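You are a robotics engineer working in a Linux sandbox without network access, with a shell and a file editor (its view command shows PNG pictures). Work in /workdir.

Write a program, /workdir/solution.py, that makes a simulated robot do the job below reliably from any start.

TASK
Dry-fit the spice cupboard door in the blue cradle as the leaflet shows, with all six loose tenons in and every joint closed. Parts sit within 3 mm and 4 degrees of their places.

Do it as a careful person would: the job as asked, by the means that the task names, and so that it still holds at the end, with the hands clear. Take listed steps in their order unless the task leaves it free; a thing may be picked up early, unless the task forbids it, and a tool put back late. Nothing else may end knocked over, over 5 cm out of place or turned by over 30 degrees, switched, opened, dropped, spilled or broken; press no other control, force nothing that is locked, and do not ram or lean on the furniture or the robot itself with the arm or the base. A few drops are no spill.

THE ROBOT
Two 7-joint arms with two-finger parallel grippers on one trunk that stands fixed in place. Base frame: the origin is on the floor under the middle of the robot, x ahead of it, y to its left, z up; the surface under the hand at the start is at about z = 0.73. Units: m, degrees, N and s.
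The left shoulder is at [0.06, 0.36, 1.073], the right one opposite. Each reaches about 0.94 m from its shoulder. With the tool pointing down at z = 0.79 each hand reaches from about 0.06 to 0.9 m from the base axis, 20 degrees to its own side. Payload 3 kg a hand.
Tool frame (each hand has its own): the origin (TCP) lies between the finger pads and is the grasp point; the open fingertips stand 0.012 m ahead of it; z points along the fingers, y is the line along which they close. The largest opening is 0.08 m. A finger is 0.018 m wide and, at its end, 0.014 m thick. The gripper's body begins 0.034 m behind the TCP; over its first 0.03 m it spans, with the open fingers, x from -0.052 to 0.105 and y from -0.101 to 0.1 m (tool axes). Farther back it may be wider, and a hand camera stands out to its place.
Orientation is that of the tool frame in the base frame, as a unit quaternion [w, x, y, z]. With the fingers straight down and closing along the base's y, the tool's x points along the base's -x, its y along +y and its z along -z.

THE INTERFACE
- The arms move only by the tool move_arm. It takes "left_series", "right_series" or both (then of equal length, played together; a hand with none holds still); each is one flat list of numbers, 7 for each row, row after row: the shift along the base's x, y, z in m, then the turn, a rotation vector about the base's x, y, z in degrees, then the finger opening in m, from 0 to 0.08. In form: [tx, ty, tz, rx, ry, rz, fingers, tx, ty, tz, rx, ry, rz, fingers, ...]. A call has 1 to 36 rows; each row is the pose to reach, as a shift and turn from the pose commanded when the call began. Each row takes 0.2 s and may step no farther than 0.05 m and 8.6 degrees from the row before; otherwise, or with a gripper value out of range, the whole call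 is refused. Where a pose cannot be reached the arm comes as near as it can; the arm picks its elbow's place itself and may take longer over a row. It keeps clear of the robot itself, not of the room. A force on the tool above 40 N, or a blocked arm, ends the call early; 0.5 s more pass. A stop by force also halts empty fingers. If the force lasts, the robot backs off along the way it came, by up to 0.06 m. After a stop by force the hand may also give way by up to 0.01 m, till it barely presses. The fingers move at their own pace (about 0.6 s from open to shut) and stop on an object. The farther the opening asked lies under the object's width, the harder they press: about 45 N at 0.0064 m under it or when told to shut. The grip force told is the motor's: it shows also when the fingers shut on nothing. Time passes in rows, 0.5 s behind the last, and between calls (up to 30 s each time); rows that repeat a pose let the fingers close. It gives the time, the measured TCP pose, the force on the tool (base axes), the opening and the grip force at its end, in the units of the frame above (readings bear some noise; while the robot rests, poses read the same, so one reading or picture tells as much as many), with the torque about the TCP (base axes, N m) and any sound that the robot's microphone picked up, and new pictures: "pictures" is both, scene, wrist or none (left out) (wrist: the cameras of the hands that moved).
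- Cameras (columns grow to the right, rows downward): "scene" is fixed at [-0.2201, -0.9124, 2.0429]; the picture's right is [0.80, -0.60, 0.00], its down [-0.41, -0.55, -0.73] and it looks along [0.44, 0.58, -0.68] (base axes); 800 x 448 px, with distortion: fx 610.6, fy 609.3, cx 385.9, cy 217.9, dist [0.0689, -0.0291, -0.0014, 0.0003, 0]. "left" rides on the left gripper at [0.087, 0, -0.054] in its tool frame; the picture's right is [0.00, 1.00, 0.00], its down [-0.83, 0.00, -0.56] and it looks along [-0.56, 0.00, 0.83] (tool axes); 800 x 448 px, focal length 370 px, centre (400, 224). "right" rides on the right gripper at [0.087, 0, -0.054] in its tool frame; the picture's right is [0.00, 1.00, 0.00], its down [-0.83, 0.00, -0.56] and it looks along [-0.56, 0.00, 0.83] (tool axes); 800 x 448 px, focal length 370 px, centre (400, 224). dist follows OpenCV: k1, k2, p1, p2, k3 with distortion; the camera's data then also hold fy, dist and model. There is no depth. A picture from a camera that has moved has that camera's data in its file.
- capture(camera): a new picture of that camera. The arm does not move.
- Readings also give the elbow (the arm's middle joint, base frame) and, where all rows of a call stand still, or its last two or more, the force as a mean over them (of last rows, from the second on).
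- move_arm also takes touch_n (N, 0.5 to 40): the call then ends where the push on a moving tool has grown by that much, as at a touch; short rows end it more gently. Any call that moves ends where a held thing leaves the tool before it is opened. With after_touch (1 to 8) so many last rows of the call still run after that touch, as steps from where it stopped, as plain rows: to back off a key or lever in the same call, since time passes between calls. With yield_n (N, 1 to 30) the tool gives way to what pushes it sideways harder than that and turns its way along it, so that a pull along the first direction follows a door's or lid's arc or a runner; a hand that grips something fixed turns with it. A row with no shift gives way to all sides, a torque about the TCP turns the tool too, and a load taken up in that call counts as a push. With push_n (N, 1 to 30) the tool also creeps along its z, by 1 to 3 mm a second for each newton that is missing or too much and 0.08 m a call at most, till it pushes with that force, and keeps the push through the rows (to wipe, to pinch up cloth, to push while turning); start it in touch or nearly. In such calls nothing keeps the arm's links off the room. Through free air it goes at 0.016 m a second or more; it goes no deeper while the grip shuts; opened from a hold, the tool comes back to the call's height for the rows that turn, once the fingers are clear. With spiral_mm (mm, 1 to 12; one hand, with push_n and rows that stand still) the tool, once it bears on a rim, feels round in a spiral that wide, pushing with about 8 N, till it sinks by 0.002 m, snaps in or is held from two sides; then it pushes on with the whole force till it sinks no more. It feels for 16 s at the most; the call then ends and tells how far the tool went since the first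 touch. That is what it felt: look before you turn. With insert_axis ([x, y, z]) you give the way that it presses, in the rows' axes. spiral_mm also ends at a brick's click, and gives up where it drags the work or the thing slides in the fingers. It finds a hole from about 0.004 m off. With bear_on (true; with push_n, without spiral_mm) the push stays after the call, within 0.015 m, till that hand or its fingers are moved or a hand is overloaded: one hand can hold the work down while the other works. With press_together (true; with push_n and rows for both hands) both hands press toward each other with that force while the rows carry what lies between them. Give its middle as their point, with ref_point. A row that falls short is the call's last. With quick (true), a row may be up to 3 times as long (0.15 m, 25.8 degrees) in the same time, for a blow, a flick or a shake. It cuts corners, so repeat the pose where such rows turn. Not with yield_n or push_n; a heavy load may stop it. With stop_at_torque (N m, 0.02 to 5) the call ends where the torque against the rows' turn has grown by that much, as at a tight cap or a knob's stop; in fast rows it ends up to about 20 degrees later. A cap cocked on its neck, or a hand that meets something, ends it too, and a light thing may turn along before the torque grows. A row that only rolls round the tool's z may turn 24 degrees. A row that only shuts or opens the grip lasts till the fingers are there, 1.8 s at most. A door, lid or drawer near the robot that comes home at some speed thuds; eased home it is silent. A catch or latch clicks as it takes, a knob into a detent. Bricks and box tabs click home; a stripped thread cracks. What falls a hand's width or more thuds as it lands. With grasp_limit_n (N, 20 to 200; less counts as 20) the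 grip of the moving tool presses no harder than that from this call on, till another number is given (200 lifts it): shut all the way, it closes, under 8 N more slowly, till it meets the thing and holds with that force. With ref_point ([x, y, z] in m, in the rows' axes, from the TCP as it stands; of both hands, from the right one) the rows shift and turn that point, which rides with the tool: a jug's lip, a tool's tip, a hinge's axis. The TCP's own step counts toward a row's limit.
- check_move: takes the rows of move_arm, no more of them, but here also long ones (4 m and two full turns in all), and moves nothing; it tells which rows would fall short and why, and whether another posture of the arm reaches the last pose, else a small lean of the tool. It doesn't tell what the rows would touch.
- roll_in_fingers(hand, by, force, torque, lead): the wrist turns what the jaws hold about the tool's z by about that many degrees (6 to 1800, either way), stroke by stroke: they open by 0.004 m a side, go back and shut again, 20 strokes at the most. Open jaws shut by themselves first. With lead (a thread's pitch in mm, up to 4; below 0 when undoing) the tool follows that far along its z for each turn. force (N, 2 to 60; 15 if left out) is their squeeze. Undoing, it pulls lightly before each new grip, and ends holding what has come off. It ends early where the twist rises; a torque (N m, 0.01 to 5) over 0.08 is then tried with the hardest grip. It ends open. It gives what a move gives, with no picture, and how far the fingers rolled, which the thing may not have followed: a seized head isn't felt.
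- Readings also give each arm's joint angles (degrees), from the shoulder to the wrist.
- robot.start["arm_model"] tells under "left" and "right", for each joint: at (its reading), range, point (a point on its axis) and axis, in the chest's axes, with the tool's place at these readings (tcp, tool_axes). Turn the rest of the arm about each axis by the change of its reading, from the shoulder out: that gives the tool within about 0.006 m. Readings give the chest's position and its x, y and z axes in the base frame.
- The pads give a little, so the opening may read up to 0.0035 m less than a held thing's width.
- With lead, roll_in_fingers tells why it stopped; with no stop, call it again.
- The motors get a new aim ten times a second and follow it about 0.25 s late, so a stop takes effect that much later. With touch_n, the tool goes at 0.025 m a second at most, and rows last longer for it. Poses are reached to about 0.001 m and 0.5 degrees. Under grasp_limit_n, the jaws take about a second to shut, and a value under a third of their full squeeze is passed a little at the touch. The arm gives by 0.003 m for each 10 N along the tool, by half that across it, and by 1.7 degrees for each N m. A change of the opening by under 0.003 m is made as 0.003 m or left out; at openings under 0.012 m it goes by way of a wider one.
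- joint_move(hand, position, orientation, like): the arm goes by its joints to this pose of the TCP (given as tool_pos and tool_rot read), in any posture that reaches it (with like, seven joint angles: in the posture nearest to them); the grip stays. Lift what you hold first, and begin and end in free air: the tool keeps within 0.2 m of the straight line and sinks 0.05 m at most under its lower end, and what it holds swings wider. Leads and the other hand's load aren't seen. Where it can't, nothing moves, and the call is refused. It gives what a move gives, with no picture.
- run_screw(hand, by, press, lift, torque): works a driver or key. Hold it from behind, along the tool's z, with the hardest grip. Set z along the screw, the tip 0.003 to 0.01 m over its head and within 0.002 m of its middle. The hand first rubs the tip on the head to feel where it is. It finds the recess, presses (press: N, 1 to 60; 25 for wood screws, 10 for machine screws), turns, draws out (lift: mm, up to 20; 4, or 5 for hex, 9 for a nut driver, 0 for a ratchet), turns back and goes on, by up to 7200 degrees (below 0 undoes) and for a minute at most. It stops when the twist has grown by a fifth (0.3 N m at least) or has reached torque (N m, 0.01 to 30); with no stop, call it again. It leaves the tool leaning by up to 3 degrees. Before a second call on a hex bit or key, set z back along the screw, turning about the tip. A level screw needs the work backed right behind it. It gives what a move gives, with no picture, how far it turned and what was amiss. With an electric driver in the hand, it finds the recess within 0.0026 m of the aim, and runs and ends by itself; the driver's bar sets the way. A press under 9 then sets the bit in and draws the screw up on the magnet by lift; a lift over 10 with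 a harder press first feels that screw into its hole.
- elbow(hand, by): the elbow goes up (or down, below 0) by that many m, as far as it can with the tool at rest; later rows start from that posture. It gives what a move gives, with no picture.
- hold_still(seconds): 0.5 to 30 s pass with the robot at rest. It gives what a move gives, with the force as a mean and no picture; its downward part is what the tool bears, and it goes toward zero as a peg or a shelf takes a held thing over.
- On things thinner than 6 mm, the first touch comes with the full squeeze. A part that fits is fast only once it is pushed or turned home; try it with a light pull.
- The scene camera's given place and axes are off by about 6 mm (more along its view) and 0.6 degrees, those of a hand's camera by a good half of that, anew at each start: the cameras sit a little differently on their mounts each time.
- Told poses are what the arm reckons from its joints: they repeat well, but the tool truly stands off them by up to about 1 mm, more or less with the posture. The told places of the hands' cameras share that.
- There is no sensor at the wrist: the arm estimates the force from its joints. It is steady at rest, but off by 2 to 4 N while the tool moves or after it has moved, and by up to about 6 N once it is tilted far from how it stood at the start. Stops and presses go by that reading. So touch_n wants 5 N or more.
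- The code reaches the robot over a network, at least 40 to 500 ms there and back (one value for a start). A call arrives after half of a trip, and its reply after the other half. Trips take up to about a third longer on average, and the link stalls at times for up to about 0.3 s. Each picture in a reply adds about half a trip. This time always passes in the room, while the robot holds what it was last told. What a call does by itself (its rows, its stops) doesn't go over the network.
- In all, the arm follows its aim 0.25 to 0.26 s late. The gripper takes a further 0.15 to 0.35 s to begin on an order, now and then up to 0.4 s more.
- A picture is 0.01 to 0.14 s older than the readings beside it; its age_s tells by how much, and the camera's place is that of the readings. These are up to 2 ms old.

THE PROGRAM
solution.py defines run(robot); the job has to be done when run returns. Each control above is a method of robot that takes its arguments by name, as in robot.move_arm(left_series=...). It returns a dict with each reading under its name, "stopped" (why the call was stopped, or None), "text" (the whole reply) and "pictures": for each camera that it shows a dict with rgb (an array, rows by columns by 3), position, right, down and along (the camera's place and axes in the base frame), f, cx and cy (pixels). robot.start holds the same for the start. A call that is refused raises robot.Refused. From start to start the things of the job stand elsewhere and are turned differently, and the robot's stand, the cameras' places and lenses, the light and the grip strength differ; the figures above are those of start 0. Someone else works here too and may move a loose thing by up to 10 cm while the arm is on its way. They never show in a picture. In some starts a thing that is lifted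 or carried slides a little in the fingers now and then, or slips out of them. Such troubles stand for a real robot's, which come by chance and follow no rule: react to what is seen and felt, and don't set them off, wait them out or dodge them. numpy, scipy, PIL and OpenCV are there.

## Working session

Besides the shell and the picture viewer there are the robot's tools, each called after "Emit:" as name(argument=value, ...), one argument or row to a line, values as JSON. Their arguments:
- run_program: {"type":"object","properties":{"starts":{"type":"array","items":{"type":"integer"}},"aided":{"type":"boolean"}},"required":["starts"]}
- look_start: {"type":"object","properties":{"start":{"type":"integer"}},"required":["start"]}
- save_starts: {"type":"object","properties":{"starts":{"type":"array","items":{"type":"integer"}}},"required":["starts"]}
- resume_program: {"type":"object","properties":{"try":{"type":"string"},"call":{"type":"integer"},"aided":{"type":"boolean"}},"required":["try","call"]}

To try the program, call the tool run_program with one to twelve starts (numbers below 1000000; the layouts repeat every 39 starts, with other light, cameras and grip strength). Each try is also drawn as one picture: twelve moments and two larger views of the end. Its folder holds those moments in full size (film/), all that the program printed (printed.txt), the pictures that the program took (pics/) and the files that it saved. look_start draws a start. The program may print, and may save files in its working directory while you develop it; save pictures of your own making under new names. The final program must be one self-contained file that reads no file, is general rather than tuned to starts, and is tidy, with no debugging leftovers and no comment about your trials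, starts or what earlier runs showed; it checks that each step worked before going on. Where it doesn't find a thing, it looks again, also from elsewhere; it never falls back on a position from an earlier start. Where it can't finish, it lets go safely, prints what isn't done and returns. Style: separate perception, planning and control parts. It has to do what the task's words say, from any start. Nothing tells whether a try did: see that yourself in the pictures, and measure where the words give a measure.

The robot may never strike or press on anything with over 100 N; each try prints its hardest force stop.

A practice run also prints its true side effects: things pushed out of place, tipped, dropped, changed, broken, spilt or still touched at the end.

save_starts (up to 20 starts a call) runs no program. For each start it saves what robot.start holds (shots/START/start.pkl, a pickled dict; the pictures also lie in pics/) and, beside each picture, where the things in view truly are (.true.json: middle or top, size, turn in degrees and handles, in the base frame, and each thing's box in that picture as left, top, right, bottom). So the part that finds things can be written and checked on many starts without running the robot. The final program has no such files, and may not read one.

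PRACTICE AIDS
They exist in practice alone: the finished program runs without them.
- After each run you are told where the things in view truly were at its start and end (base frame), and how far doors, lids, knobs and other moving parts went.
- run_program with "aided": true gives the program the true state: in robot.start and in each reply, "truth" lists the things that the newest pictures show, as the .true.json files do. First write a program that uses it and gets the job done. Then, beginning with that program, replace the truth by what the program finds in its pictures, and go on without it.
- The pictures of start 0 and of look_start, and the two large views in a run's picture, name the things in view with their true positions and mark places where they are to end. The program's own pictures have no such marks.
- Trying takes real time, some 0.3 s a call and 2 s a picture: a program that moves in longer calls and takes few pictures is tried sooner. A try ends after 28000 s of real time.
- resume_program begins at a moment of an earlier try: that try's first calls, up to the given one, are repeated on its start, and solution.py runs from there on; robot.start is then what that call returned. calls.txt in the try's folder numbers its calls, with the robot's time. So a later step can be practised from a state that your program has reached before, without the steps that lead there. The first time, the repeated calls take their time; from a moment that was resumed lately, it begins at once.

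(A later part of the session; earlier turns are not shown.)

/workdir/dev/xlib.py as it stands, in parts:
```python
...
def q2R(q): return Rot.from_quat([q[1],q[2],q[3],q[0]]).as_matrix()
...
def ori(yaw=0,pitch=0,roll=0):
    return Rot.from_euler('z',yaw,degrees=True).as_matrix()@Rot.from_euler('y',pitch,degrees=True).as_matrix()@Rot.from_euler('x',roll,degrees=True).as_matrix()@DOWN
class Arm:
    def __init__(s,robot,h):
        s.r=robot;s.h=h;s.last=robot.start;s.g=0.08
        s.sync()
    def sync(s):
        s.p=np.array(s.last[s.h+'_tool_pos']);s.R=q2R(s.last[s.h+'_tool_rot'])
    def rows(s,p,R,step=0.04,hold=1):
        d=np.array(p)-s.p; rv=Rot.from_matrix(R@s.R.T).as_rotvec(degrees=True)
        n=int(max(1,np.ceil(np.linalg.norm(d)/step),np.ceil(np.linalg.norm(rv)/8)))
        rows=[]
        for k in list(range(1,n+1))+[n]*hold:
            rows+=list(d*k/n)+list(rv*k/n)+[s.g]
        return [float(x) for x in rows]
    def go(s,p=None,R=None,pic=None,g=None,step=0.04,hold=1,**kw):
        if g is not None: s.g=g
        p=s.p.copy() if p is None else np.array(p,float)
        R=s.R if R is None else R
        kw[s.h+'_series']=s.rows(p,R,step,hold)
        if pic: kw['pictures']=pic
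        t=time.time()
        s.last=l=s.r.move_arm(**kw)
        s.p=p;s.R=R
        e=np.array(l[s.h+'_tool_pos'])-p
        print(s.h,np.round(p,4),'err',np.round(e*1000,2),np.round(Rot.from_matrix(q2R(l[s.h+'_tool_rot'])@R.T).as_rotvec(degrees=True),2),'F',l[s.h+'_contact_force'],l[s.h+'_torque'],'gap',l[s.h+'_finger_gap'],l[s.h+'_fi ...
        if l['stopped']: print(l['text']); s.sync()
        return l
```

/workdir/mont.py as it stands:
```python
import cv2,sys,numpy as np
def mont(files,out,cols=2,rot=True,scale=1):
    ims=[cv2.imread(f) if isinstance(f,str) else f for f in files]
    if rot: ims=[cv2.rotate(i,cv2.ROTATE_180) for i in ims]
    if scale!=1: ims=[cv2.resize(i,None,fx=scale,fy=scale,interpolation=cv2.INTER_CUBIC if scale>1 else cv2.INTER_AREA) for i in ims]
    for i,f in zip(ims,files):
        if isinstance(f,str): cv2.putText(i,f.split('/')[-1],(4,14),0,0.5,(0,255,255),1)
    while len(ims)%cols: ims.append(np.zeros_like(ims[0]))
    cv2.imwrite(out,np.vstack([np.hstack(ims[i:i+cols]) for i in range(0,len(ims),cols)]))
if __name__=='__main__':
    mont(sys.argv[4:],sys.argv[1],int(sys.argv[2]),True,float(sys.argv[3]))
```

```bash
cd /workdir; grep -v "loose tenon \[0.5\|loose tenon \[0.45" runs/006_start19/printed.txt | sed 's/None//; s/\[[-0-9., ]*\] [0-9.]*$//' | cut -c1-170;  P=runs/006_start19/pics; ls $P/*.png | wc -l; python3 mont.py v/a.png 2 1 $(ls $P/*_left.png | tail -n +2 | head -6);  python3 mont.py v/b.png 2 1 $(ls $P/*_right.png | tail -n +8 | head -6)
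```

```text
left [0.5  0.35 1.08] err [-0.3 -0.2  0.4] [-0.16 -0.   -0.16] F [-0.4, -0.1, -0.6] [-0.13, -0.01, 0.0] gap 0.08 0.0  3.2 
right [ 0.45 -0.35  1.08] err [-0.3 -0.3  0.3] [ 0.08 -0.08 -0.08] F [-0.1, 1.0, 0.7] [-0.11, 0.05, -0.11] gap 0.08 0.1  6.4 
left [0.445 0.01  0.9  ] err [ 0.4 -0.5 -0.1] [ 0.16  0.   -0.08] F [0.4, 2.7, 0.1] [-0.33, 0.14, 0.15] gap 0.04 0.2  9.4 
     T grooved stile [0.445, 0.01, 0.765] -90.0 0 [0.743, 0.788]
     T grooved stile [0.515, 0.01, 0.765] -90.0 180 [0.743, 0.788]
left [0.445 0.01  0.775] err [-0.5  0.1 -0.1] [ 0.16  0.   -0.08] F [1.1, 0.6, 0.5] [-0.14, 0.08, 0.19] gap 0.04 0.0  11.2 
left [0.445 0.01  0.775] err [-0.4  0.  -0.2] [ 0.16  0.   -0.08] F [1.0, 0.5, 0.5] [-0.28, 0.11, 0.18] gap 0.02 34.0  12.6 
left [0.445 0.01  0.9  ] err [0.  0.6 0. ] [ 0.16  0.   -0.  ] F [1.0, 0.4, -2.9] [-0.07, 0.09, 0.04] gap 0.02 33.9  14.2 
     T grooved stile [0.445, 0.011, 0.891] -90.0 0 [0.868, 0.913]
     T grooved stile [0.515, 0.01, 0.765] -90.0 180 [0.743, 0.788]
left [0.635 0.01  0.9  ] err [ 0.4  0.5 -0.6] [ 0.16  0.   -0.08] F [1.2, 1.3, -3.3] [-0.22, 0.34, 0.13] gap 0.02 34.0  16.3 
     T grooved stile [0.635, 0.011, 0.89] -90.0 0 [0.868, 0.913]
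     T grooved stile [0.515, 0.01, 0.765] -90.0 180 [0.743, 0.788]
left [0.635 0.01  0.82 ] err [ 0.  -0.5 -0.2] [ 0.    0.   -0.08] F [1.9, 1.4, -1.4] [-0.36, 0.31, -0.03] gap 0.02 34.7  17.9 
     T grooved stile [0.635, 0.01, 0.811] -90.0 0 [0.788, 0.833]
     T grooved stile [0.515, 0.01, 0.765] -90.0 180 [0.743, 0.788]
left [0.635 0.01  0.805] err [-0.5 -0.2  0. ] [ 0.16  0.   -0.08] F [0.9, -1.1, -0.5] [0.13, 0.24, 0.25] gap 0.02 34.2  19.5 
left [0.635 0.01  0.8  ] err [-0.4 -0.2  0.1] [ 0.    0.   -0.08] F [1.5, -1.7, 0.5] [0.16, 0.21, 0.24] gap 0.02 34.5  20.5 
left [0.635 0.01  0.795] err [-0.1 -0.4 -0.1] [ 0.    0.   -0.08] F [0.1, -1.3, -0.8] [-0.1, -0.01, 0.19] gap 0.02 34.2  21.5 
left [0.635 0.01  0.79 ] err [-0.4 -0.3  0.1] [ 0.16  0.   -0.08] F [-0.2, -2.0, -0.4] [0.03, 0.12, 0.26] gap 0.02 33.8  22.6 
left [0.635 0.01  0.785] err [-0.2 -0.1  0.4] [ 0.16  0.   -0.08] F [-0.4, -0.9, -0.4] [-0.12, 0.15, 0.15] gap 0.02 33.5  23.6 
left [0.635 0.01  0.78 ] err [ 0.  -0.5  2.7] [ 0.16  0.   -0.  ] F [-2.9, 1.4, 6.6] [-0.29, 0.27, 0.1] gap 0.02 34.7  24.6 
left [0.635 0.01  0.778] err [ 0.2 -0.6  4.7] [ 0.  0. -0.] F [-2.7, 1.7, 8.1] [-0.44, 0.24, 0.11] gap 0.02 34.0  25.6 
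left [0.635 0.01  0.776] err [ 0.1 -0.6  6.7] [ 0.  0. -0.] F [-0.4, -0.6, 1.6] [-0.04, 0.15, 0.28] gap 0.02 33.8 stopped in row 2 (left hand): the force on the tool chan
clock: 26.8
left_tool_pos: [0.6351, 0.0094, 0.7827]
left_tool_rot: [0.0, 0.707, 0.707, 0.0]
left_contact_force: [-0.4, -0.6, 1.6]
left_torque: [-0.04, 0.15, 0.28]
left_finger_gap: 0.02
left_finger_force: 33.8
left_joint angles: [26.5, 45.1, 5.3, 96.4, -6.0, 38.7, -55.1]
left_elbow: [0.3089, 0.2271, 1.2381]
right_tool_pos: [0.45, -0.35, 1.0801]
right_tool_rot: [0.001, -0.706, 0.708, 0.0]
right_contact_force: [1.4, 0.2, -0.1]
right_torque: [-0.02, 0.15, 0.0]
right_finger_gap: 0.08
right_finger_force: 0.1
right_joint angles: [10.3, -28.6, -8.2, 145.6, -4.3, 62.7, -84.8]
right_elbow: [-0.0161, -0.3863, 1.3903]
left joints allow a turn about the tool's z of: [180.0, -200.0]
chest position: [-0.0, -0.0001, 1.0731]
chest axes: [[1.0, 0.0, 0.0], [0.0, 1.0, 0.0], [0.0, 0.0, 1.0]]
stopped in row 2 (left hand): the force on the tool changed by as much as was asked; the commanded pose now lies on the row's line, as far along as the tool got
left [0.6351 0.0094 0.7827] err [0. 0. 0.] [0. 0. 0.] F [-0.7, -0.5, 1.4] [-0.24, 0.11, 0.17] gap 0.02 34.1  28.0 
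left [0.6351 0.0094 0.7827] err [0. 0. 0.] [0. 0. 0.] F [-0.1, -0.6, 1.5] [-0.16, 0.12, 0.17] gap 0.04 0.0  29.0 
left [0.635 0.01  0.9  ] err [0.3 0.3 0.6] [0. 0. 0.] F [0.3, -0.7, 0.3] [-0.08, 0.2, -0.02] gap 0.04 0.0  30.4 
     T grooved stile [0.635, 0.01, 0.773] -90.0 0 [0.751, 0.796]
     T grooved stile [0.515, 0.01, 0.765] -90.0 180 [0.743, 0.788]
     T door cradle [0.635, 0.01, 0.757] -90.0 0 [0.739, 0.775]
left [0.635 0.15  0.88 ] err [-0.2  0.1 -0.8] [-0.16  0.    0.  ] F [-0.2, -1.2, 0.2] [-0.03, 0.22, 0.13] gap 0.04 0.2  32.3 
     T grooved stile [0.635, 0.01, 0.773] -90.0 0 [0.751, 0.796]
     T grooved stile [0.515, 0.01, 0.765] -90.0 180 [0.743, 0.788]
     T door cradle [0.635, 0.01, 0.757] -90.0 0 [0.739, 0.775]
left [0.5  0.35 1.08] err [ 0.1 -0.2 -0.3] [-0.16  0.    0.  ] F [-0.7, -0.5, -1.1] [-0.12, 0.02, -0.02] gap 0.04 0.0  34.9 
TENON 0
right [ 0.455 -0.235  0.93 ] err [-0.1 -0.5  0.1] [ 0.    0.   -0.16] F [0.1, -0.6, 0.7] [0.05, -0.1, -0.08] gap 0.025 0.0  36.8 
right [ 0.455 -0.235  0.82 ] err [-0.3  0.2 -0.2] [ 0.    0.   -0.16] F [-0.2, 0.3, -0.6] [-0.05, -0.07, -0.09] gap 0.025 0.0  38.2 
right [ 0.455 -0.235  0.778] err [ 0.1 -0.1  0.3] [ 0.    0.   -0.16] F [-0.1, 0.9, -0.6] [-0.04, -0.05, 0.07] gap 0.025 0.1  39.6 
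right [ 0.455 -0.235  0.778] err [ 0.1 -0.1  0.3] [ 0.    0.   -0.16] F [0.0, 0.8, -0.5] [-0.01, -0.05, 0.05] gap 0.0073 33.6  41.0 
right [ 0.455 -0.235  0.82 ] err [-0.4 -0.2  0.3] [ 0.    0.   -0.16] F [-0.1, -0.7, 0.5] [-0.02, 0.07, 0.0] gap 0.0073 33.9  42.2 
right [ 0.455 -0.235  0.95 ] err [-0.5 -0.1  0.2] [ 0.16 -0.   -0.16] F [-0.3, 0.3, 0.1] [0.0, -0.01, -0.02] gap 0.0073 34.0  44.0 
right [0.635 0.151 0.95 ] err [ 0.1  0.  -0.2] [ 0.    0.   -0.16] F [-0.2, 0.1, -0.5] [-0.1, 0.06, 0.05] gap 0.0073 34.1  47.0 
right [0.635 0.151 0.86 ] err [ 0.4 -0.4 -0.1] [ 0.    0.   -0.16] F [0.3, 0.7, -0.4] [-0.09, 0.03, -0.06] gap 0.0073 34.1  48.5 
     T loose tenon [0.635, 0.151, 0.845] -90.0 1 [0.825, 0.865]
right [0.635 0.151 0.831] err [ 0.  -0.2 -0.4] [ 0.    0.   -0.16] F [0.1, 0.6, 0.2] [-0.07, -0.03, 0.01] gap 0.0073 34.4  49.6 
     T loose tenon [0.635, 0.151, 0.815] -90.0 1 [0.795, 0.835]
right [0.635 0.151 0.828] err [ 0.2 -0.2  0.4] [ 0.    0.   -0.16] F [-0.2, 0.0, 0.9] [0.04, -0.04, -0.02] gap 0.0073 33.8  50.9 
right [0.635 0.151 0.826] err [ 0.4 -0.3 -0.2] [ 0.    0.   -0.16] F [1.2, 0.7, 0.7] [-0.04, 0.07, 0.01] gap 0.0073 33.8  51.9 
right [0.635 0.151 0.824] err [ 0.2 -0.3  0.1] [ 0.    0.   -0.16] F [-0.3, 0.0, -0.7] [-0.07, -0.14, -0.01] gap 0.0073 33.7  52.9 
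right [0.635 0.151 0.822] err [ 0.4 -0.3  0. ] [ 0.    0.   -0.16] F [-0.5, -0.2, -0.7] [-0.06, -0.08, -0.08] gap 0.0073 34.1  53.9 
right [0.635 0.151 0.82 ] err [ 0.3 -0.2  0.1] [ 0.    0.   -0.16] F [0.4, -0.2, -0.9] [0.03, 0.17, 0.0] gap 0.0073 34.0  54.9 
right [0.635 0.151 0.818] err [ 0.4 -0.1  0.7] [ 0.    0.   -0.16] F [-0.1, 0.6, 0.8] [-0.01, -0.05, 0.04] gap 0.0073 34.0  55.9 
right [0.635 0.151 0.816] err [0.5 0.  2.4] [ 0.    0.   -0.16] F [-0.5, 0.2, 2.7] [-0.06, -0.01, 0.03] gap 0.0073 34.1  57.0 
right [0.635 0.151 0.814] err [ 0.8 -0.2  2.7] [ 0.08 -0.08 -0.16] F [-0.3, 0.2, 4.4] [-0.06, -0.06, 0.08] gap 0.0073 34.3  58.0 
right [0.635 0.151 0.812] err [0.8 0.  4. ] [ 0.08 -0.08 -0.16] F [-0.1, 0.5, 5.1] [0.04, -0.08, 0.08] gap 0.0073 34.4  59.1 
right [0.635 0.151 0.81 ] err [ 1.  -0.1  4.6] [ 0.16 -0.16 -0.08] F [-0.1, 0.0, 7.9] [0.05, 0.01, -0.01] gap 0.0073 33.6  60.1 
right [0.635 0.151 0.808] err [0.9 0.2 5.4] [ 0.16 -0.16 -0.08] F [0.5, -0.4, 7.7] [-0.01, 0.07, 0.05] gap 0.0073 33.1  61.1 
right [0.635 0.151 0.806] err [1.  0.2 7. ] [ 0.16 -0.16 -0.08] F [-0.4, -1.3, 10.5] [-0.08, 0.1, 0.05] gap 0.0073 34.3  62.2 
right [0.635 0.151 0.804] err [1.2 0.1 8.1] [ 0.16 -0.16 -0.08] F [-1.2, -1.0, 11.9] [-0.14, 0.07, 0.02] gap 0.0073 34.0  63.2 
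right [0.635 0.151 0.802] err [1.  0.4 8.5] [ 0.08 -0.24 -0.08] F [-0.4, -2.4, 11.8] [-0.16, 0.08, -0.03] gap 0.0073 33.8  64.2 
right [0.635 0.151 0.802] err [1.  0.5 8.3] [ 0.08 -0.24 -0.08] F [-0.1, -2.0, 11.5] [-0.14, 0.06, -0.04] gap 0.0073 33.8  65.4 
     T loose tenon [0.636, 0.152, 0.795] -90.0 0 [0.775, 0.815]
right [0.635 0.151 0.802] err [0.8 0.4 8.3] [ 0.08 -0.24 -0.08] F [0.4, 1.1, -0.2] [-0.1, -0.01, 0.01] gap 0.0254 0.0  67.4 
right [0.635 0.151 0.86 ] err [ 0.3 -0.3  0.6] [ 0.08 -0.24 -0.08] F [0.1, 0.4, 1.1] [-0.05, -0.07, -0.1] gap 0.0254 0.1  68.6 
     T grooved stile [0.635, 0.01, 0.773] -90.0 0 [0.751, 0.796]
     T grooved stile [0.515, 0.01, 0.765] -90.0 180 [0.743, 0.788]
     T loose tenon [0.636, 0.152, 0.795] -90.0 0 [0.775, 0.815]
right [0.635 0.151 0.95 ] err [-0.8  0.1 -0.1] [ 0.08 -0.24 -0.08] F [0.1, -0.6, -0.4] [0.11, -0.06, -0.01] gap 0.0254 0.1  70.2 
TENON 1
right [ 0.455 -0.282  0.93 ] err [-0.3 -0.4 -0.1] [ 0.24 -0.24 -0.16] F [-0.4, 0.6, 0.6] [-0.12, -0.02, -0.05] gap 0.0254 0.1  73.4 
right [ 0.455 -0.282  0.82 ] err [-0.4 -0.4  0.1] [ 0.08 -0.24 -0.16] F [0.3, 0.9, -0.9] [-0.09, 0.01, 0.01] gap 0.0254 0.1  74.8 
     T loose tenon [0.636, 0.152, 0.795] -90.0 0 [0.775, 0.815]
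right [ 0.455 -0.282  0.778] err [-0.1 -0.3  0.1] [ 0.08 -0.24 -0.16] F [0.2, -0.4, 0.3] [0.04, 0.04, 0.06] gap 0.0254 0.0  76.2 
right [ 0.455 -0.282  0.778] err [-0.1 -0.2  0.1] [ 0.08 -0.24 -0.16] F [0.3, -0.4, 0.5] [0.05, 0.11, 0.08] gap 0.0073 34.0  77.6 
right [ 0.455 -0.282  0.82 ] err [-0.2 -0.4  0.1] [ 0.16 -0.16 -0.16] F [0.5, -0.4, -0.6] [-0.02, 0.02, 0.0] gap 0.0073 34.1  78.9 
     T loose tenon [0.636, 0.152, 0.795] -90.0 0 [0.775, 0.815]
right [ 0.455 -0.282  0.95 ] err [-0.2 -0.4  0.4] [ 0.24 -0.24 -0.16] F [0.0, 0.5, 0.3] [-0.04, 0.01, 0.01] gap 0.0073 34.0  80.7 
right [0.636 0.01  0.95 ] err [ 0.4 -0.2 -0.6] [ 0.08 -0.24 -0.08] F [-0.5, 1.2, 0.4] [-0.26, -0.11, -0.11] gap 0.0073 33.9  83.3 
right [0.636 0.01  0.86 ] err [ 0.  -0.4 -0.4] [ 0.08 -0.24 -0.08] F [0.5, -0.4, 0.4] [-0.01, -0.04, 0.05] gap 0.0073 33.7  84.7 
     T loose tenon [0.636, 0.152, 0.795] -90.0 0 [0.775, 0.815]
     T loose tenon [0.636, 0.01, 0.844] -90.0 1 [0.824, 0.865]
right [0.636 0.01  0.831] err [-0.2 -0.4 -0.1] [ 0.08 -0.24 -0.08] F [0.7, -0.5, -0.2] [-0.04, 0.09, -0.1] gap 0.0073 33.8  85.9 
     T loose tenon [0.636, 0.152, 0.795] -90.0 0 [0.775, 0.815]
     T loose tenon [0.635, 0.01, 0.816] -90.0 1 [0.796, 0.836]
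right [0.636 0.01  0.828] err [-0.4 -0.4 -0.1] [ 0.08 -0.24 -0.08] F [0.5, 0.7, -0.2] [-0.2, 0.05, 0.0] gap 0.0073 34.5  87.1 
right [0.636 0.01  0.826] err [-0.1 -0.2  0.1] [ 0.08 -0.24 -0.08] F [-0.2, 0.4, -0.5] [-0.11, -0.11, -0.06] gap 0.0073 33.8  88.1 
right [0.636 0.01  0.824] err [-0.2 -0.3 -0.1] [ 0.08 -0.24 -0.08] F [0.7, 0.4, 0.1] [-0.05, 0.07, -0.06] gap 0.0073 33.7  89.1 
right [0.636 0.01  0.822] err [-0.4 -0.5 -0.1] [ 0.08 -0.24 -0.08] F [-0.4, -0.7, -0.2] [0.07, -0.06, 0.12] gap 0.0073 33.8  90.1 
right [0.636 0.01  0.82 ] err [-0.1 -0.6  0. ] [ 0.08 -0.24 -0.08] F [-0.8, -0.1, 0.6] [-0.16, -0.13, 0.01] gap 0.0073 33.8  91.1 
right [0.636 0.01  0.818] err [-0.4 -0.2  0.7] [ 0.08 -0.24 -0.08] F [-0.4, 0.4, 2.7] [-0.16, -0.07, 0.03] gap 0.0073 33.7  92.2 
right [0.636 0.01  0.816] err [-0.3 -0.1  2.3] [ 0.08 -0.24 -0.08] F [-1.3, 0.1, 6.0] [-0.24, 0.02, 0.01] gap 0.0073 33.9  93.2 
right [0.636 0.01  0.814] err [-0.2  0.3  3. ] [ 0.08 -0.24 -0.08] F [-0.6, 0.9, 5.8] [-0.35, 0.06, 0.08] gap 0.0073 33.6  94.2 
right [0.636 0.01  0.812] err [0.2 0.4 3.8] [ 0.08 -0.24 -0.08] F [-2.0, -0.5, 7.3] [-0.15, 0.03, -0.04] gap 0.0073 33.9  95.2 
right [0.636 0.01  0.81 ] err [0.4 0.4 5.8] [ 0.08 -0.24 -0.08] F [-3.8, -2.2, 11.5] [-0.22, 0.08, -0.02] gap 0.0073 34.1  96.2 
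right [0.636 0.01  0.808] err [0.3 0.5 6.5] [ 0.16 -0.32 -0.08] F [-3.0, -1.3, 12.2] [-0.14, 0.04, 0.05] gap 0.0073 33.6  97.3 
right [0.636 0.01  0.806] err [0.5 0.5 7.1] [ 0.16 -0.32 -0.08] F [-1.8, -1.4, 12.3] [-0.08, 0.11, 0.02] gap 0.0073 34.2  98.3 
right [0.636 0.01  0.804] err [0.6 0.6 9.1] [ 0.16 -0.32 -0.08] F [-3.8, -2.6, 16.7] [-0.11, 0.14, 0.02] gap 0.0073 34.3  99.3 
right [0.636 0.01  0.802] err [ 0.5  0.5 10.1] [ 0.24 -0.41 -0.16] F [-5.4, -3.5, 19.4] [-0.01, 0.06, 0.06] gap 0.0073 33.9  100.3 
right [0.636 0.01  0.802] err [ 0.5  0.6 10. ] [ 0.24 -0.41 -0.16] F [-5.4, -3.4, 19.3] [-0.01, 0.05, 0.06] gap 0.0073 34.3  101.5 
     T loose tenon [0.636, 0.152, 0.795] -90.0 0 [0.775, 0.815]
     T loose tenon [0.636, 0.011, 0.797] -90.0 0 [0.777, 0.817]
right [0.636 0.01  0.802] err [ 0.4  0.4 10. ] [ 0.08 -0.08 -0.16] F [-0.3, -1.2, 1.0] [0.14, -0.01, 0.01] gap 0.0254 0.1  103.8 
right [0.636 0.01  0.86 ] err [0.7 0.  0.2] [ 0.08 -0.08 -0.16] F [-0.6, 0.0, 0.3] [0.06, -0.07, -0.08] gap 0.0254 0.0  105.0 
     T grooved stile [0.635, 0.01, 0.773] -90.0 0 [0.751, 0.796]
     T grooved stile [0.515, 0.01, 0.765] -90.0 180 [0.743, 0.788]
     T loose tenon [0.636, 0.152, 0.795] -90.0 0 [0.775, 0.815]
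     T loose tenon [0.636, 0.011, 0.797] -90.0 0 [0.777, 0.817]
right [0.636 0.01  0.95 ] err [-0.3  0.2  0.1] [ 0.08 -0.08 -0.16] F [-0.4, -0.3, -0.4] [0.07, -0.06, 0.0] gap 0.0254 0.0  106.6 
TENON 2
right [ 0.455 -0.329  0.93 ] err [ 0.2 -0.4  0.2] [ 0.24 -0.24 -0.16] F [-0.5, 0.6, 0.8] [-0.15, 0.02, 0.03] gap 0.0254 0.0  109.4 
right [ 0.455 -0.329  0.82 ] err [ 0.1 -0.3  0.1] [ 0.08 -0.08 -0.16] F [-0.3, -0.1, 0.8] [0.02, -0.16, 0.09] gap 0.0254 0.1  110.8 
     T loose tenon [0.636, 0.152, 0.795] -90.0 0 [0.775, 0.815]
     T loose tenon [0.636, 0.011, 0.797] -90.0 0 [0.777, 0.817]
right [ 0.455 -0.329  0.778] err [ 0.2 -0.1  0.2] [ 0.08 -0.08 -0.16] F [-0.4, 1.1, -0.2] [-0.25, -0.05, -0.04] gap 0.0254 0.0  112.2 
right [ 0.455 -0.329  0.778] err [ 0.2 -0.1  0.3] [ 0.08 -0.08 -0.16] F [-0.2, 1.2, -0.1] [-0.23, -0.03, -0.03] gap 0.0073 33.9  113.4 
right [ 0.455 -0.329  0.82 ] err [ 0.  -0.6 -0.3] [ 0.08 -0.08 -0.16] F [0.0, 0.6, 0.3] [-0.02, -0.1, -0.03] gap 0.0073 34.0  114.6 
     T loose tenon [0.636, 0.152, 0.795] -90.0 0 [0.775, 0.815]
     T loose tenon [0.636, 0.011, 0.797] -90.0 0 [0.777, 0.817]
right [ 0.455 -0.329  0.95 ] err [-0.1 -0.5  0.4] [ 0.24 -0.08 -0.16] F [0.2, 1.6, 0.3] [-0.38, -0.01, -0.05] gap 0.0073 34.0  116.4 
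right [ 0.635  -0.1295  0.95  ] err [-0.2  0.4  0.2] [ 0.08 -0.08 -0.16] F [-0.6, -0.1, 0.2] [-0.07, -0.07, 0.05] gap 0.0073 33.3  118.8 
right [ 0.635  -0.1295  0.86  ] err [ 0.2 -0.  -0.5] [ 0.08 -0.08 -0.16] F [-0.1, -0.7, -0.1] [0.08, 0.01, -0.02] gap 0.0073 33.7  120.2 
     T loose tenon [0.636, 0.152, 0.795] -90.0 0 [0.775, 0.815]
     T loose tenon [0.636, 0.011, 0.797] -90.0 0 [0.777, 0.817]
     T loose tenon [0.635, -0.129, 0.844] -90.0 1 [0.824, 0.864]
right [ 0.635  -0.1295  0.831 ] err [ 0.  -0.3 -0.1] [ 0.08 -0.08 -0.16] F [-0.8, 0.2, -0.1] [-0.05, -0.07, 0.12] gap 0.0073 34.2  121.4 
     T loose tenon [0.636, 0.152, 0.795] -90.0 0 [0.775, 0.815]
     T loose tenon [0.636, 0.011, 0.797] -90.0 0 [0.777, 0.817]
     T loose tenon [0.635, -0.129, 0.816] -90.0 1 [0.796, 0.836]
right [ 0.635  -0.1295  0.828 ] err [ 0.4 -0.6  1.4] [ 0.08 -0.24 -0.16] F [-1.4, -1.1, 3.0] [0.01, -0.08, 0.0] gap 0.0073 33.4  122.6 
right [ 0.635  -0.1295  0.826 ] err [ 0.4 -0.6  3.4] [ 0.08 -0.24 -0.16] F [-1.8, -2.4, 6.0] [-0.01, -0.04, 0.03] gap 0.0073 33.9  123.6 
right [ 0.635  -0.1295  0.824 ] err [ 0.2 -0.   0.8] [ 0.08 -0.08 -0.16] F [-0.1, 0.1, -0.3] [-0.08, -0.11, 0.02] gap 0.0073 34.2  125.4 
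right [ 0.635  -0.1295  0.822 ] err [ 0.  -0.2 -0.1] [ 0.08 -0.08 -0.16] F [0.3, 0.9, 0.1] [-0.03, 0.16, 0.1] gap 0.0073 34.4  127.2 
right [ 0.635  -0.1295  0.82  ] err [0.3 0.1 0.3] [ 0.08 -0.08 -0.16] F [1.0, -0.1, 0.5] [-0.02, 0.18, 0.0] gap 0.0073 34.2  128.2 
right [ 0.635  -0.1295  0.818 ] err [ 0.2 -0.1  0.6] [ 0.08 -0.08 -0.16] F [-0.7, 0.0, 1.4] [-0.05, 0.01, 0.05] gap 0.0073 34.5  129.2 
right [ 0.635  -0.1295  0.816 ] err [ 0.3 -0.1  2.6] [ 0.08 -0.08 -0.16] F [-1.6, -0.4, 4.7] [-0.09, 0.02, 0.06] gap 0.0073 33.8  130.2 
right [ 0.635  -0.1295  0.814 ] err [ 0.5 -0.   3.6] [ 0.08 -0.24 -0.16] F [-1.5, -1.3, 6.5] [0.03, -0.03, -0.07] gap 0.0073 34.1  131.2 
right [ 0.635  -0.1295  0.812 ] err [ 0.9 -0.   4. ] [ 0.08 -0.08 -0.16] F [-1.8, -1.5, 8.2] [0.08, 0.13, -0.11] gap 0.0073 34.2  132.2 
right [ 0.635  -0.1295  0.81  ] err [ 0.9 -0.   5.9] [ 0.16 -0.32 -0.16] F [-2.0, -1.0, 12.0] [0.12, 0.15, -0.12] gap 0.0073 34.4  133.2 
right [ 0.635  -0.1295  0.808 ] err [ 0.7 -0.1  6.3] [ 0.08 -0.41 -0.16] F [-2.1, -1.4, 13.6] [-0.13, 0.02, -0.04] gap 0.0073 34.0  134.3 
right [ 0.635  -0.1295  0.806 ] err [ 0.9 -0.   6.9] [ 0.16 -0.32 -0.08] F [-3.1, -0.3, 14.0] [-0.17, 0.01, -0.04] gap 0.0073 34.0  135.3 
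right [ 0.635  -0.1295  0.804 ] err [ 1.  -0.   8.8] [ 0.24 -0.4  -0.08] F [-3.8, -2.5, 18.5] [-0.19, 0.05, 0.0] gap 0.0073 34.0  136.3 
right [ 0.635  -0.1295  0.802 ] err [ 1.3 -0.1  9.9] [ 0.24 -0.4  -0.08] F [-4.9, -2.6, 20.0] [-0.17, 0.0, -0.03] gap 0.0073 34.3  137.3 
right [ 0.635  -0.1295  0.802 ] err [ 1.4 -0.1  9.8] [ 0.24 -0.4  -0.08] F [-4.5, -2.4, 19.6] [-0.18, -0.04, -0.02] gap 0.0073 34.6  138.6 
     T loose tenon [0.636, 0.153, 0.795] -90.0 0 [0.775, 0.815]
     T loose tenon [0.636, 0.012, 0.797] -90.0 0 [0.777, 0.817]
     T loose tenon [0.636, -0.129, 0.796] -90.0 0 [0.776, 0.817]
right [ 0.635  -0.1295  0.802 ] err [ 1.2 -0.2  9.7] [ 0.24 -0.4  -0.08] F [-0.3, 0.8, 0.9] [-0.18, 0.0, 0.0] gap 0.0254 0.2  140.8 
right [ 0.635  -0.1295  0.86  ] err [ 0.  -0.   0.6] [ 0.24 -0.4  -0.08] F [-0.2, 0.6, 0.7] [-0.05, -0.02, -0.03] gap 0.0254 0.1  142.0 
     T grooved stile [0.635, 0.011, 0.773] -90.0 0 [0.751, 0.796]
     T grooved stile [0.515, 0.01, 0.765] -90.0 180 [0.743, 0.788]
     T loose tenon [0.636, 0.153, 0.795] -90.0 0 [0.775, 0.815]
     T loose tenon [0.636, 0.012, 0.797] -90.0 0 [0.777, 0.817]
     T loose tenon [0.636, -0.129, 0.797] -90.0 0 [0.777, 0.817]
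right [ 0.635  -0.1295  0.95  ] err [-0.1 -0.2  0. ] [ 0.08 -0.24 -0.16] F [-0.4, 0.0, -0.5] [0.0, -0.07, 0.01] gap 0.0254 0.0  143.6 
27
```

View /workdir/v/a.png

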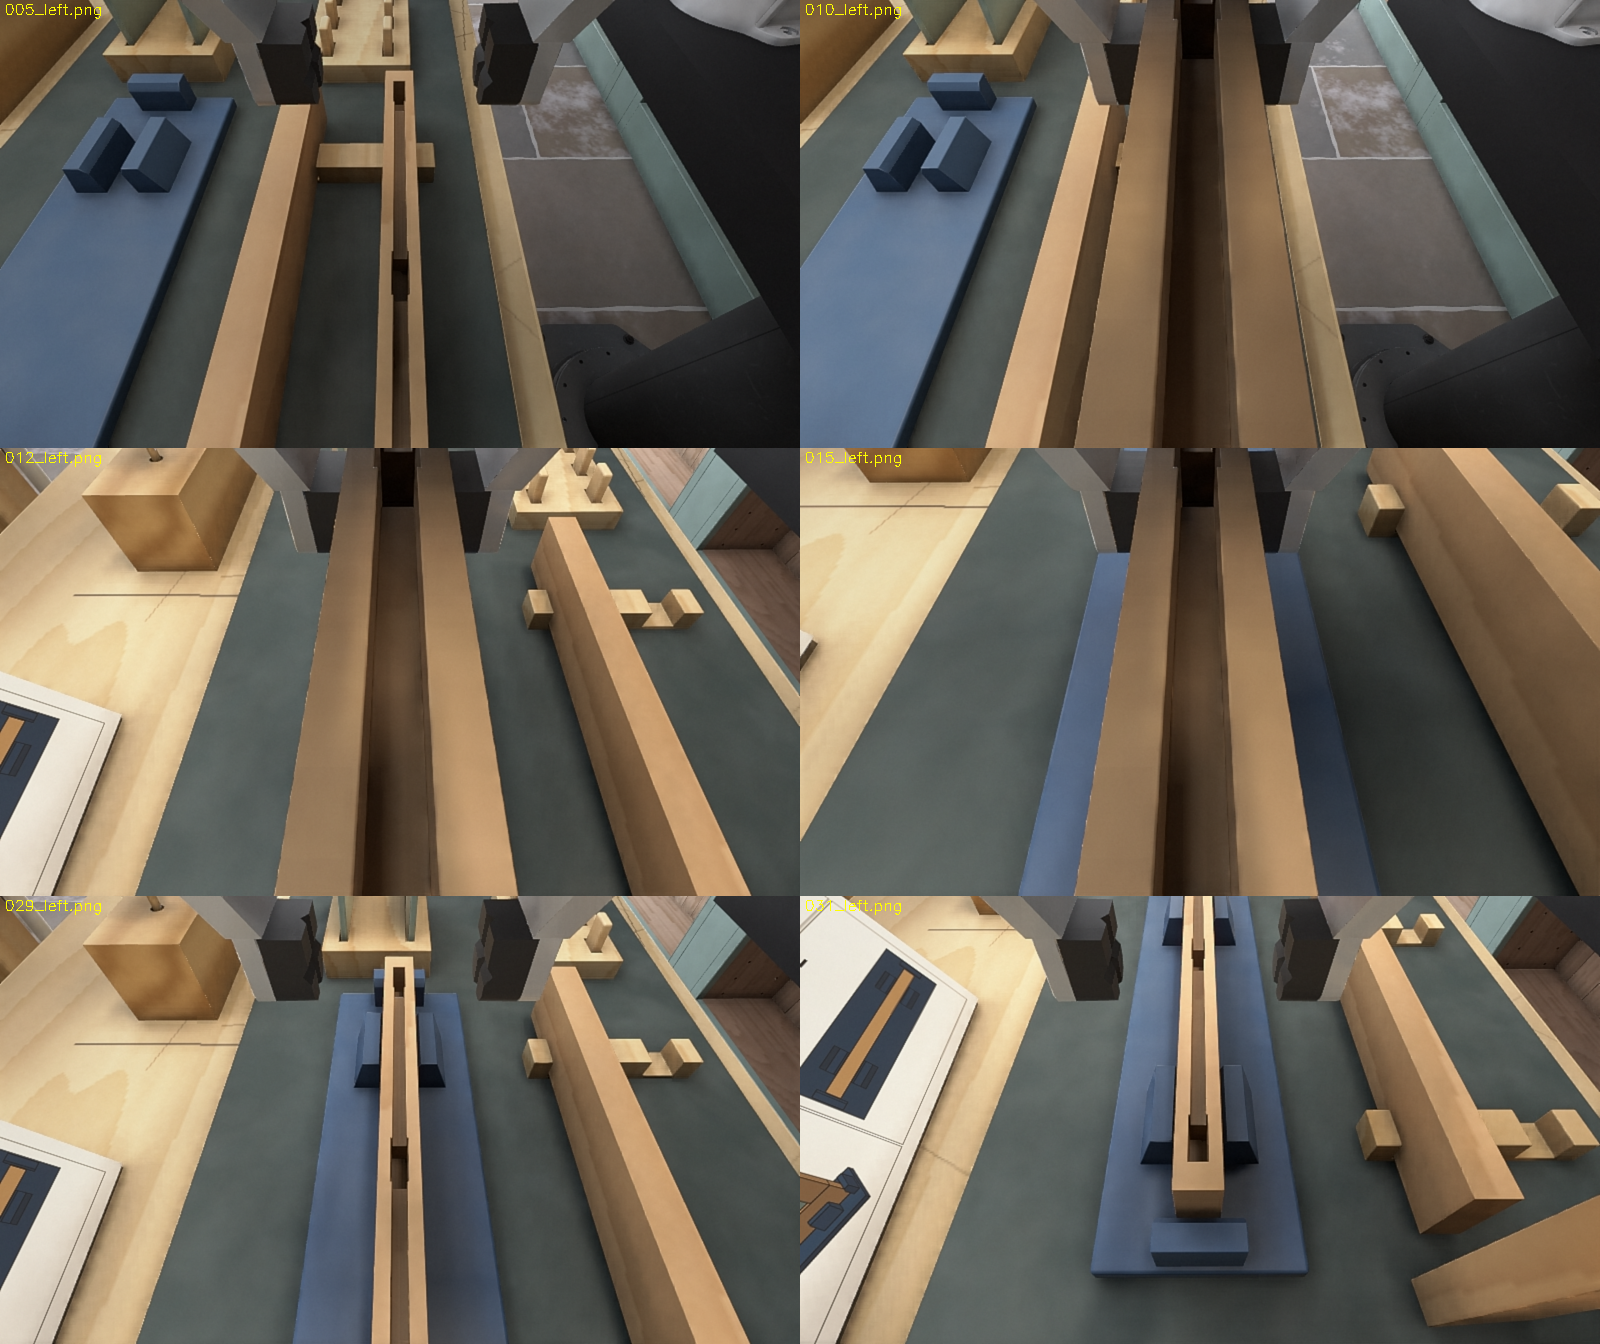

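View /workdir/v/b.png

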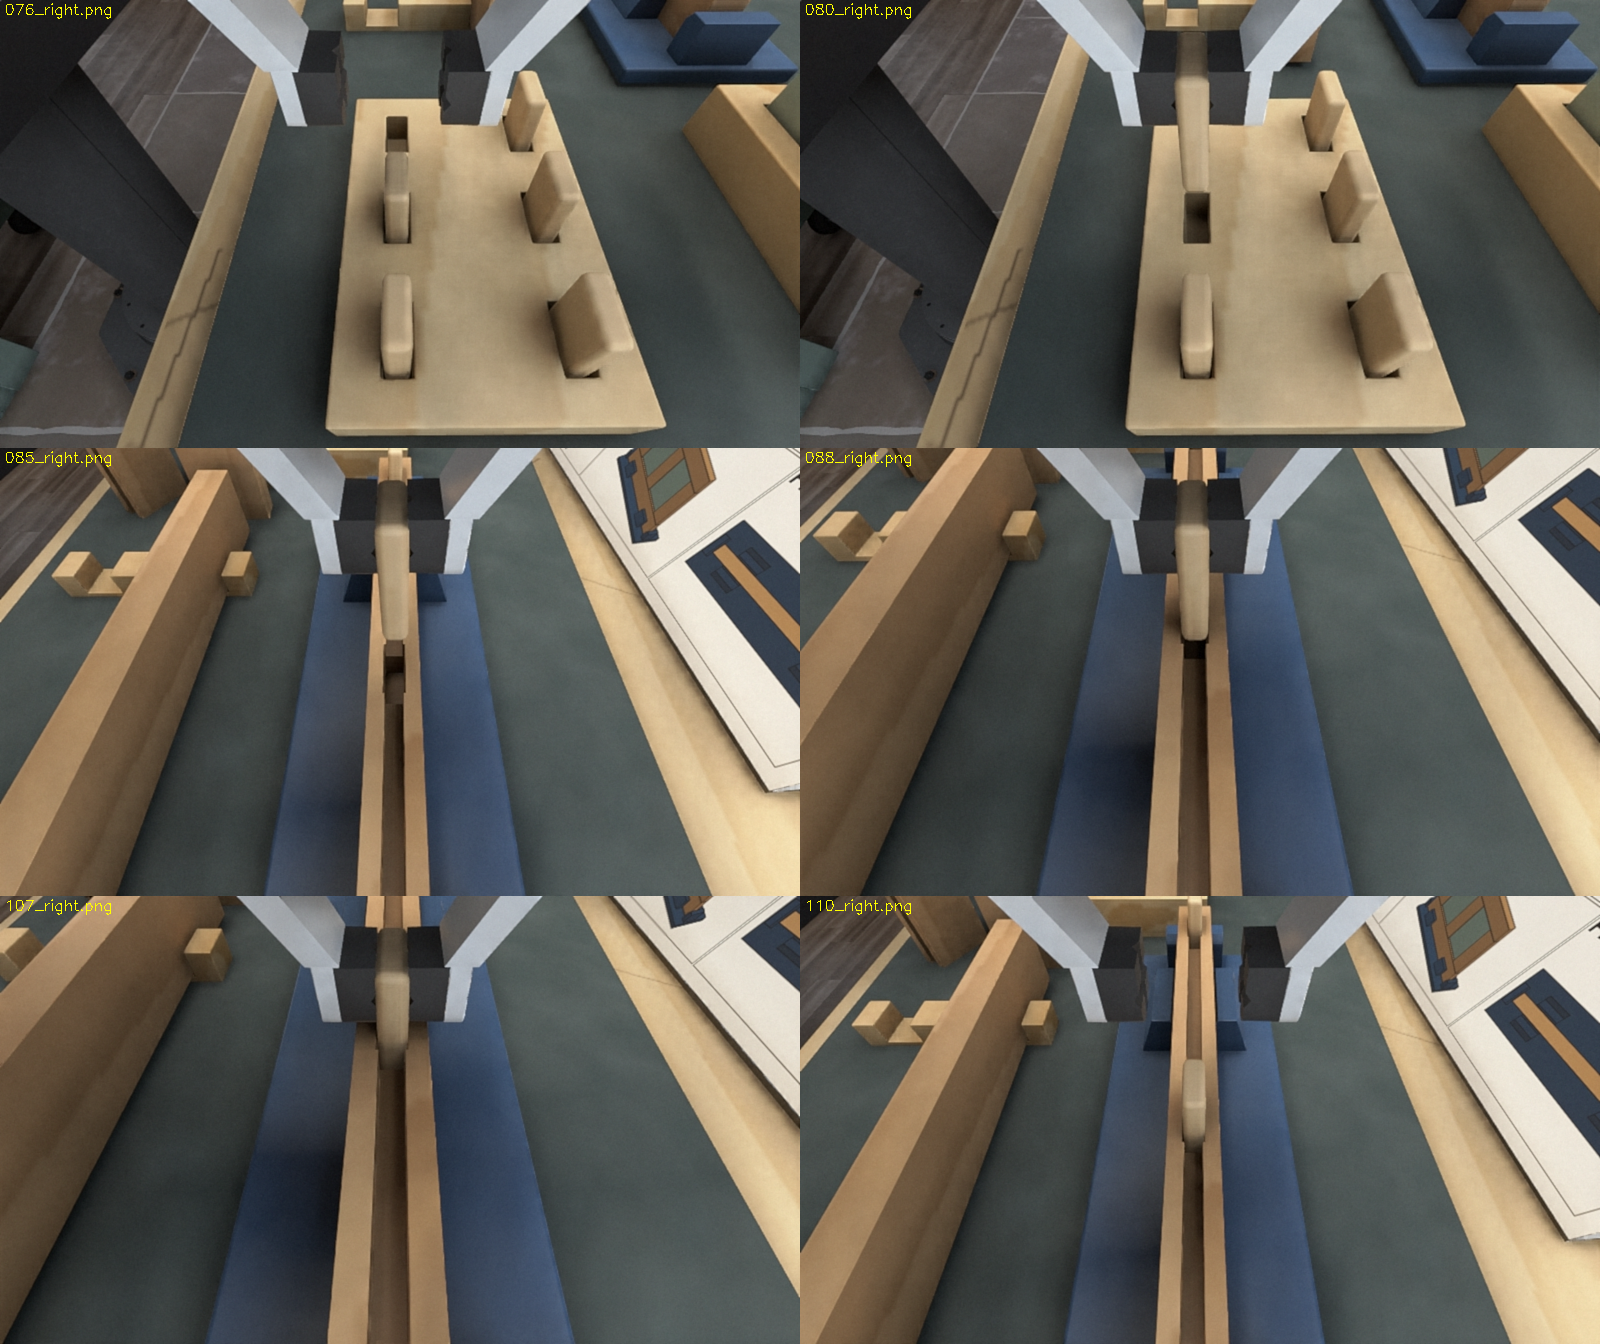

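```bash
cd /workdir; tail -2 runs/006_start19/calls.txt; python3 - <<'EOF'
s=open('dev/xlib.py').read()
s=s.replace("""        print(s.h,np.round(p,4),'err',np.round(e*1000,2),np.round(Rot.from_matrix(q2R(l[s.h+'_tool_rot'])@R.T).as_rotvec(degrees=True),2),'F',l[s.h+'_contact_force'],l[s.h+'_torque'],'gap',l[s.h+'_finger_gap'],l[s.h+'_finger_force'],l['stopped'],l['clock'],l[s.h+'_joint angles'],round(time.time()-t,1))
        if l['stopped']: print(l['text']); s.sync()""","""        if s.verbose or l['stopped'] or 'push_n' in kw: print(s.h[0],l[s.h+'_tool_pos'],'err',np.round(e*1000,1),'F',l[s.h+'_contact_force'],'gap',l[s.h+'_finger_gap'],l['stopped'] or '',l['clock'])
        if 'push_n' in kw: print('   ',l['text'].split('chest axes')[1].split('\\n',1)[1:])
        if l['stopped'] or 'push_n' in kw: s.p=np.array(l[s.h+'_tool_pos'])""")
s=s.replace("class Arm:\n","class Arm:\n    verbose=False\n")
open('dev/xlib.py','w').write(s)
EOF
cat > solution.py <<'EOF'
import sys; sys.path.insert(0,'/workdir/dev')
from xlib import *
def tr(l,names):
    for t in l.get('truth',[]):
        if any(n in t['name'] for n in names) and 'size' in t and abs(t['centre'][0]-0.635)<0.01: print('     T',t['name'],t['centre'],t['yaw'],t['tilt'],t['foot_top_z'])
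def run(robot):
    cx,cy=0.635,0.01
    L=Arm(robot,'left');R=Arm(robot,'right'); out=[]
    L.g=0.04;R.g=0.025
    def snap(a,n):
        l=robot.capture(camera=a.h); out.append(l); tr(l,n)
    R.go(None,ori(90),g=0.0)
    for sy in (-0.139,0.002,0.143):
        R.go([cx+0.001,cy+sy,0.85]); R.go([cx+0.001,cy+sy,0.83])
        for f in (10,20,30): R.go(hold=8,push_n=f)
        R.p=np.array(R.last['right_tool_pos'])
        R.go(R.p+[0,0,0.03]); R.sync(); R.go(None,ori(90))
        snap(R,['tenon'])
    R.go([cx,cy,0.98]);R.go([0.45,-0.35,1.08])
    for (x,y,yaw,sy,ty) in ((0.51,0.204,-177,-0.141,-90),(0.556,0.371,130,0,-90),(0.437,0.222,-118,0.141,-90)):
        gy=yaw if -200<yaw<0 else yaw-180
        L.go([x,y,1.0],ori(gy),g=0.04)
        L.go([x,y,0.90]); snap(L,[])
        L.go([x,y,0.852]); L.go(g=0,hold=0)
        L.go([x,y,0.90]); snap(L,[])
        L.go([x,y,1.07]); L.go([cx,cy+sy+0.002,1.07],ori(-90))
        L.go([cx+0.0005,cy+sy+0.002,0.95]); snap(L,['rail'])
        L.verbose=True
        for z in (0.931,0.927,0.923,0.919,0.915,0.911): L.go([L.p[0],L.p[1],z],step=0.005)
        L.verbose=False
        for f in (20,30): L.go(hold=8,push_n=f)
        L.go(g=0.04,hold=0)
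        L.go(L.p+[0,0,0.06]); L.sync(); L.go(None,ori(-90)); snap(L,['rail','tenon','stile'])
        L.go([L.p[0],L.p[1],1.07])
    L.go([0.45,0.4,1.08])
    pickle.dump(out,open('explore.pkl','wb'))
EOF
```

```text
125 142.1 s capture
126 143.6 s move_arm
```

Emit:
resume_program(
  try="runs/006_start19",
  call=126,
  aided=true,
)

```text
start 19: the program ran to its end; ended at 284 s after 100 calls; force stops 0; side effects: none; picture: runs/007_start19/film.png
truly, at the start (base frame, m): grooved stile middle [0.445, 0.01, 0.765], turned -90.0 degrees; grooved stile middle [0.515, 0.01, 0.765], turned -90.0 degrees; end rail middle [0.437, 0.222, 0.801], turned -118.0 degrees; twin groove rail middle [0.556, 0.371, 0.801], turned 130.0 degrees; end rail middle [0.51, 0.204, 0.801], turned -177.0 degrees; painted door panel middle [0.622, -0.28, 0.812], turned -90.0 degrees; painted door panel middle [0.682, -0.28, 0.812], turned -90.0 degrees; loose tenon middle [0.455, -0.235, 0.763], turned -90.0 degrees; loose tenon middle [0.455, -0.282, 0.763], turned -90.0 degrees; loose tenon middle [0.455, -0.329, 0.763], turned -90.0 degrees; loose tenon middle [0.51, -0.235, 0.763], turned -90.0 degrees; loose tenon middle [0.51, -0.282, 0.763], turned -90.0 degrees; loose tenon middle [0.51, -0.329, 0.763], turned -90.0 degrees; cross screwdriver middle [0.83, -0.301, 0.831], turned -90.0 degrees; door cradle middle [0.635, 0.01, 0.757], turned -90.0 degrees; electric cross screwdriver middle [0.829, -0.217, 0.889], turned -90.0 degrees
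truly, at the end (base frame, m): grooved stile middle [0.636, 0.01, 0.773], turned -90.0 degrees; grooved stile middle [0.515, 0.01, 0.765], turned -90.0 degrees; end rail middle [0.636, 0.152, 0.858], turned -90.0 degrees; twin groove rail middle [0.636, 0.011, 0.858], turned 90.0 degrees; end rail middle [0.636, -0.131, 0.858], turned -90.0 degrees; painted door panel middle [0.622, -0.28, 0.812], turned -90.0 degrees; painted door panel middle [0.682, -0.28, 0.812], turned -90.0 degrees; loose tenon middle [0.51, -0.235, 0.763], turned -90.0 degrees; loose tenon middle [0.51, -0.282, 0.763], turned -90.0 degrees; loose tenon middle [0.51, -0.329, 0.763], turned -90.0 degrees; electric cross screwdriver middle [0.829, -0.217, 0.889], turned -90.0 degrees; cross screwdriver middle [0.83, -0.301, 0.831], turned -90.0 degrees
truly, parts that move: way bar (green end pushed in: it drives in; red: o slides from -5 (shut) to 5 (open) mm: 5 at the start, 5 to 5 on the way, 5 at the end; electric cross screwdriver shaft turns from 0 (shut) to 360 (open) degrees: 0 at the start, 0 to 0 on the way, 0 at the end
win groove rail [0.635, 0.012, 0.9] 90.0 0 [0.837, 0.962]
     T end rail [0.636, -0.131, 0.858] -90.0 0 [0.796, 0.921]
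l [0.6354, 0.0115, 0.9314] err [-0.1 -0.5  0.4] F [0.3, 0.1, 0.3] gap 0.02  235.3
l [0.6349, 0.012, 0.9272] err [-0.6  0.   0.2] F [0.1, -0.9, 0.2] gap 0.02  236.3
l [0.6351, 0.0114, 0.9229] err [-0.4 -0.6 -0.1] F [0.5, -1.7, -0.3] gap 0.02  237.3
l [0.6352, 0.0114, 0.9192] err [-0.3 -0.6  0.2] F [0.4, -1.4, -0.2] gap 0.02  238.4
l [0.6354, 0.0116, 0.9153] err [-0.1 -0.4  0.3] F [0.9, -0.9, -0.3] gap 0.02  239.4
l [0.6354, 0.0115, 0.9116] err [-0.1 -0.5  0.6] F [0.2, -0.8, -0.1] gap 0.02  240.4
l [0.6364, 0.011, 0.9087] err [ 0.9 -1.  -2.3] F [-2.9, 1.4, 19.5] gap 0.02  242.8
    []
l [0.637, 0.0111, 0.9085] err [ 0.6  0.1 -0.2] F [-4.1, 3.0, 29.1] gap 0.02  245.2
    []
     T grooved stile [0.636, 0.01, 0.773] -90.0 0 [0.751, 0.796]
     T twin groove rail [0.636, 0.011, 0.858] 90.0 0 [0.796, 0.921]
     T end rail [0.636, -0.13, 0.858] -90.0 0 [0.796, 0.921]
     T loose tenon [0.636, 0.152, 0.795] -90.0 0 [0.775, 0.815]
     T loose tenon [0.636, 0.011, 0.795] -90.0 2 [0.775, 0.815]
     T loose tenon [0.636, -0.13, 0.795] -90.0 2 [0.775, 0.815]
     T end rail [0.636, 0.152, 0.9] -90.0 0 [0.837, 0.962]
     T twin groove rail [0.636, 0.011, 0.858] 90.0 0 [0.796, 0.921]
     T end rail [0.636, -0.13, 0.858] -90.0 0 [0.796, 0.921]
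l [0.636, 0.1529, 0.9308] err [ 0.5 -0.1 -0.2] F [1.4, -0.8, -0.2] gap 0.02  265.8
l [0.6363, 0.153, 0.9267] err [ 0.8  0.  -0.3] F [0.7, -0.3, -0.6] gap 0.02  266.8
l [0.6362, 0.1528, 0.9225] err [ 0.7 -0.2 -0.5] F [1.0, -0.3, 0.0] gap 0.02  267.8
l [0.6359, 0.1526, 0.9187] err [ 0.4 -0.4 -0.3] F [0.6, -0.1, 0.5] gap 0.02  268.8
l [0.6357, 0.1531, 0.9146] err [ 0.2  0.1 -0.4] F [0.5, -0.2, 0.1] gap 0.02  269.9
l [0.6361, 0.1528, 0.9101] err [ 0.6 -0.2 -0.9] F [0.3, 0.0, 0.6] gap 0.02  270.9
l [0.6368, 0.1526, 0.908] err [ 1.3 -0.4 -3. ] F [-1.8, 1.3, 17.6] gap 0.02  273.3
    []
l [0.6382, 0.1524, 0.9077] err [ 1.4 -0.2 -0.3] F [-4.0, 1.4, 29.8] gap 0.02  275.7
    []
     T grooved stile [0.636, 0.01, 0.773] -90.0 0 [0.751, 0.796]
     T end rail [0.636, 0.152, 0.858] -90.0 0 [0.796, 0.921]
     T twin groove rail [0.636, 0.011, 0.858] 90.0 0 [0.796, 0.921]
     T end rail [0.636, -0.131, 0.858] -90.0 0 [0.796, 0.921]
     T loose tenon [0.636, 0.152, 0.795] -90.0 1 [0.775, 0.815]
     T loose tenon [0.636, 0.011, 0.795] -90.0 2 [0.775, 0.815]
     T loose tenon [0.636, -0.13, 0.795] -90.0 2 [0.775, 0.815]
```

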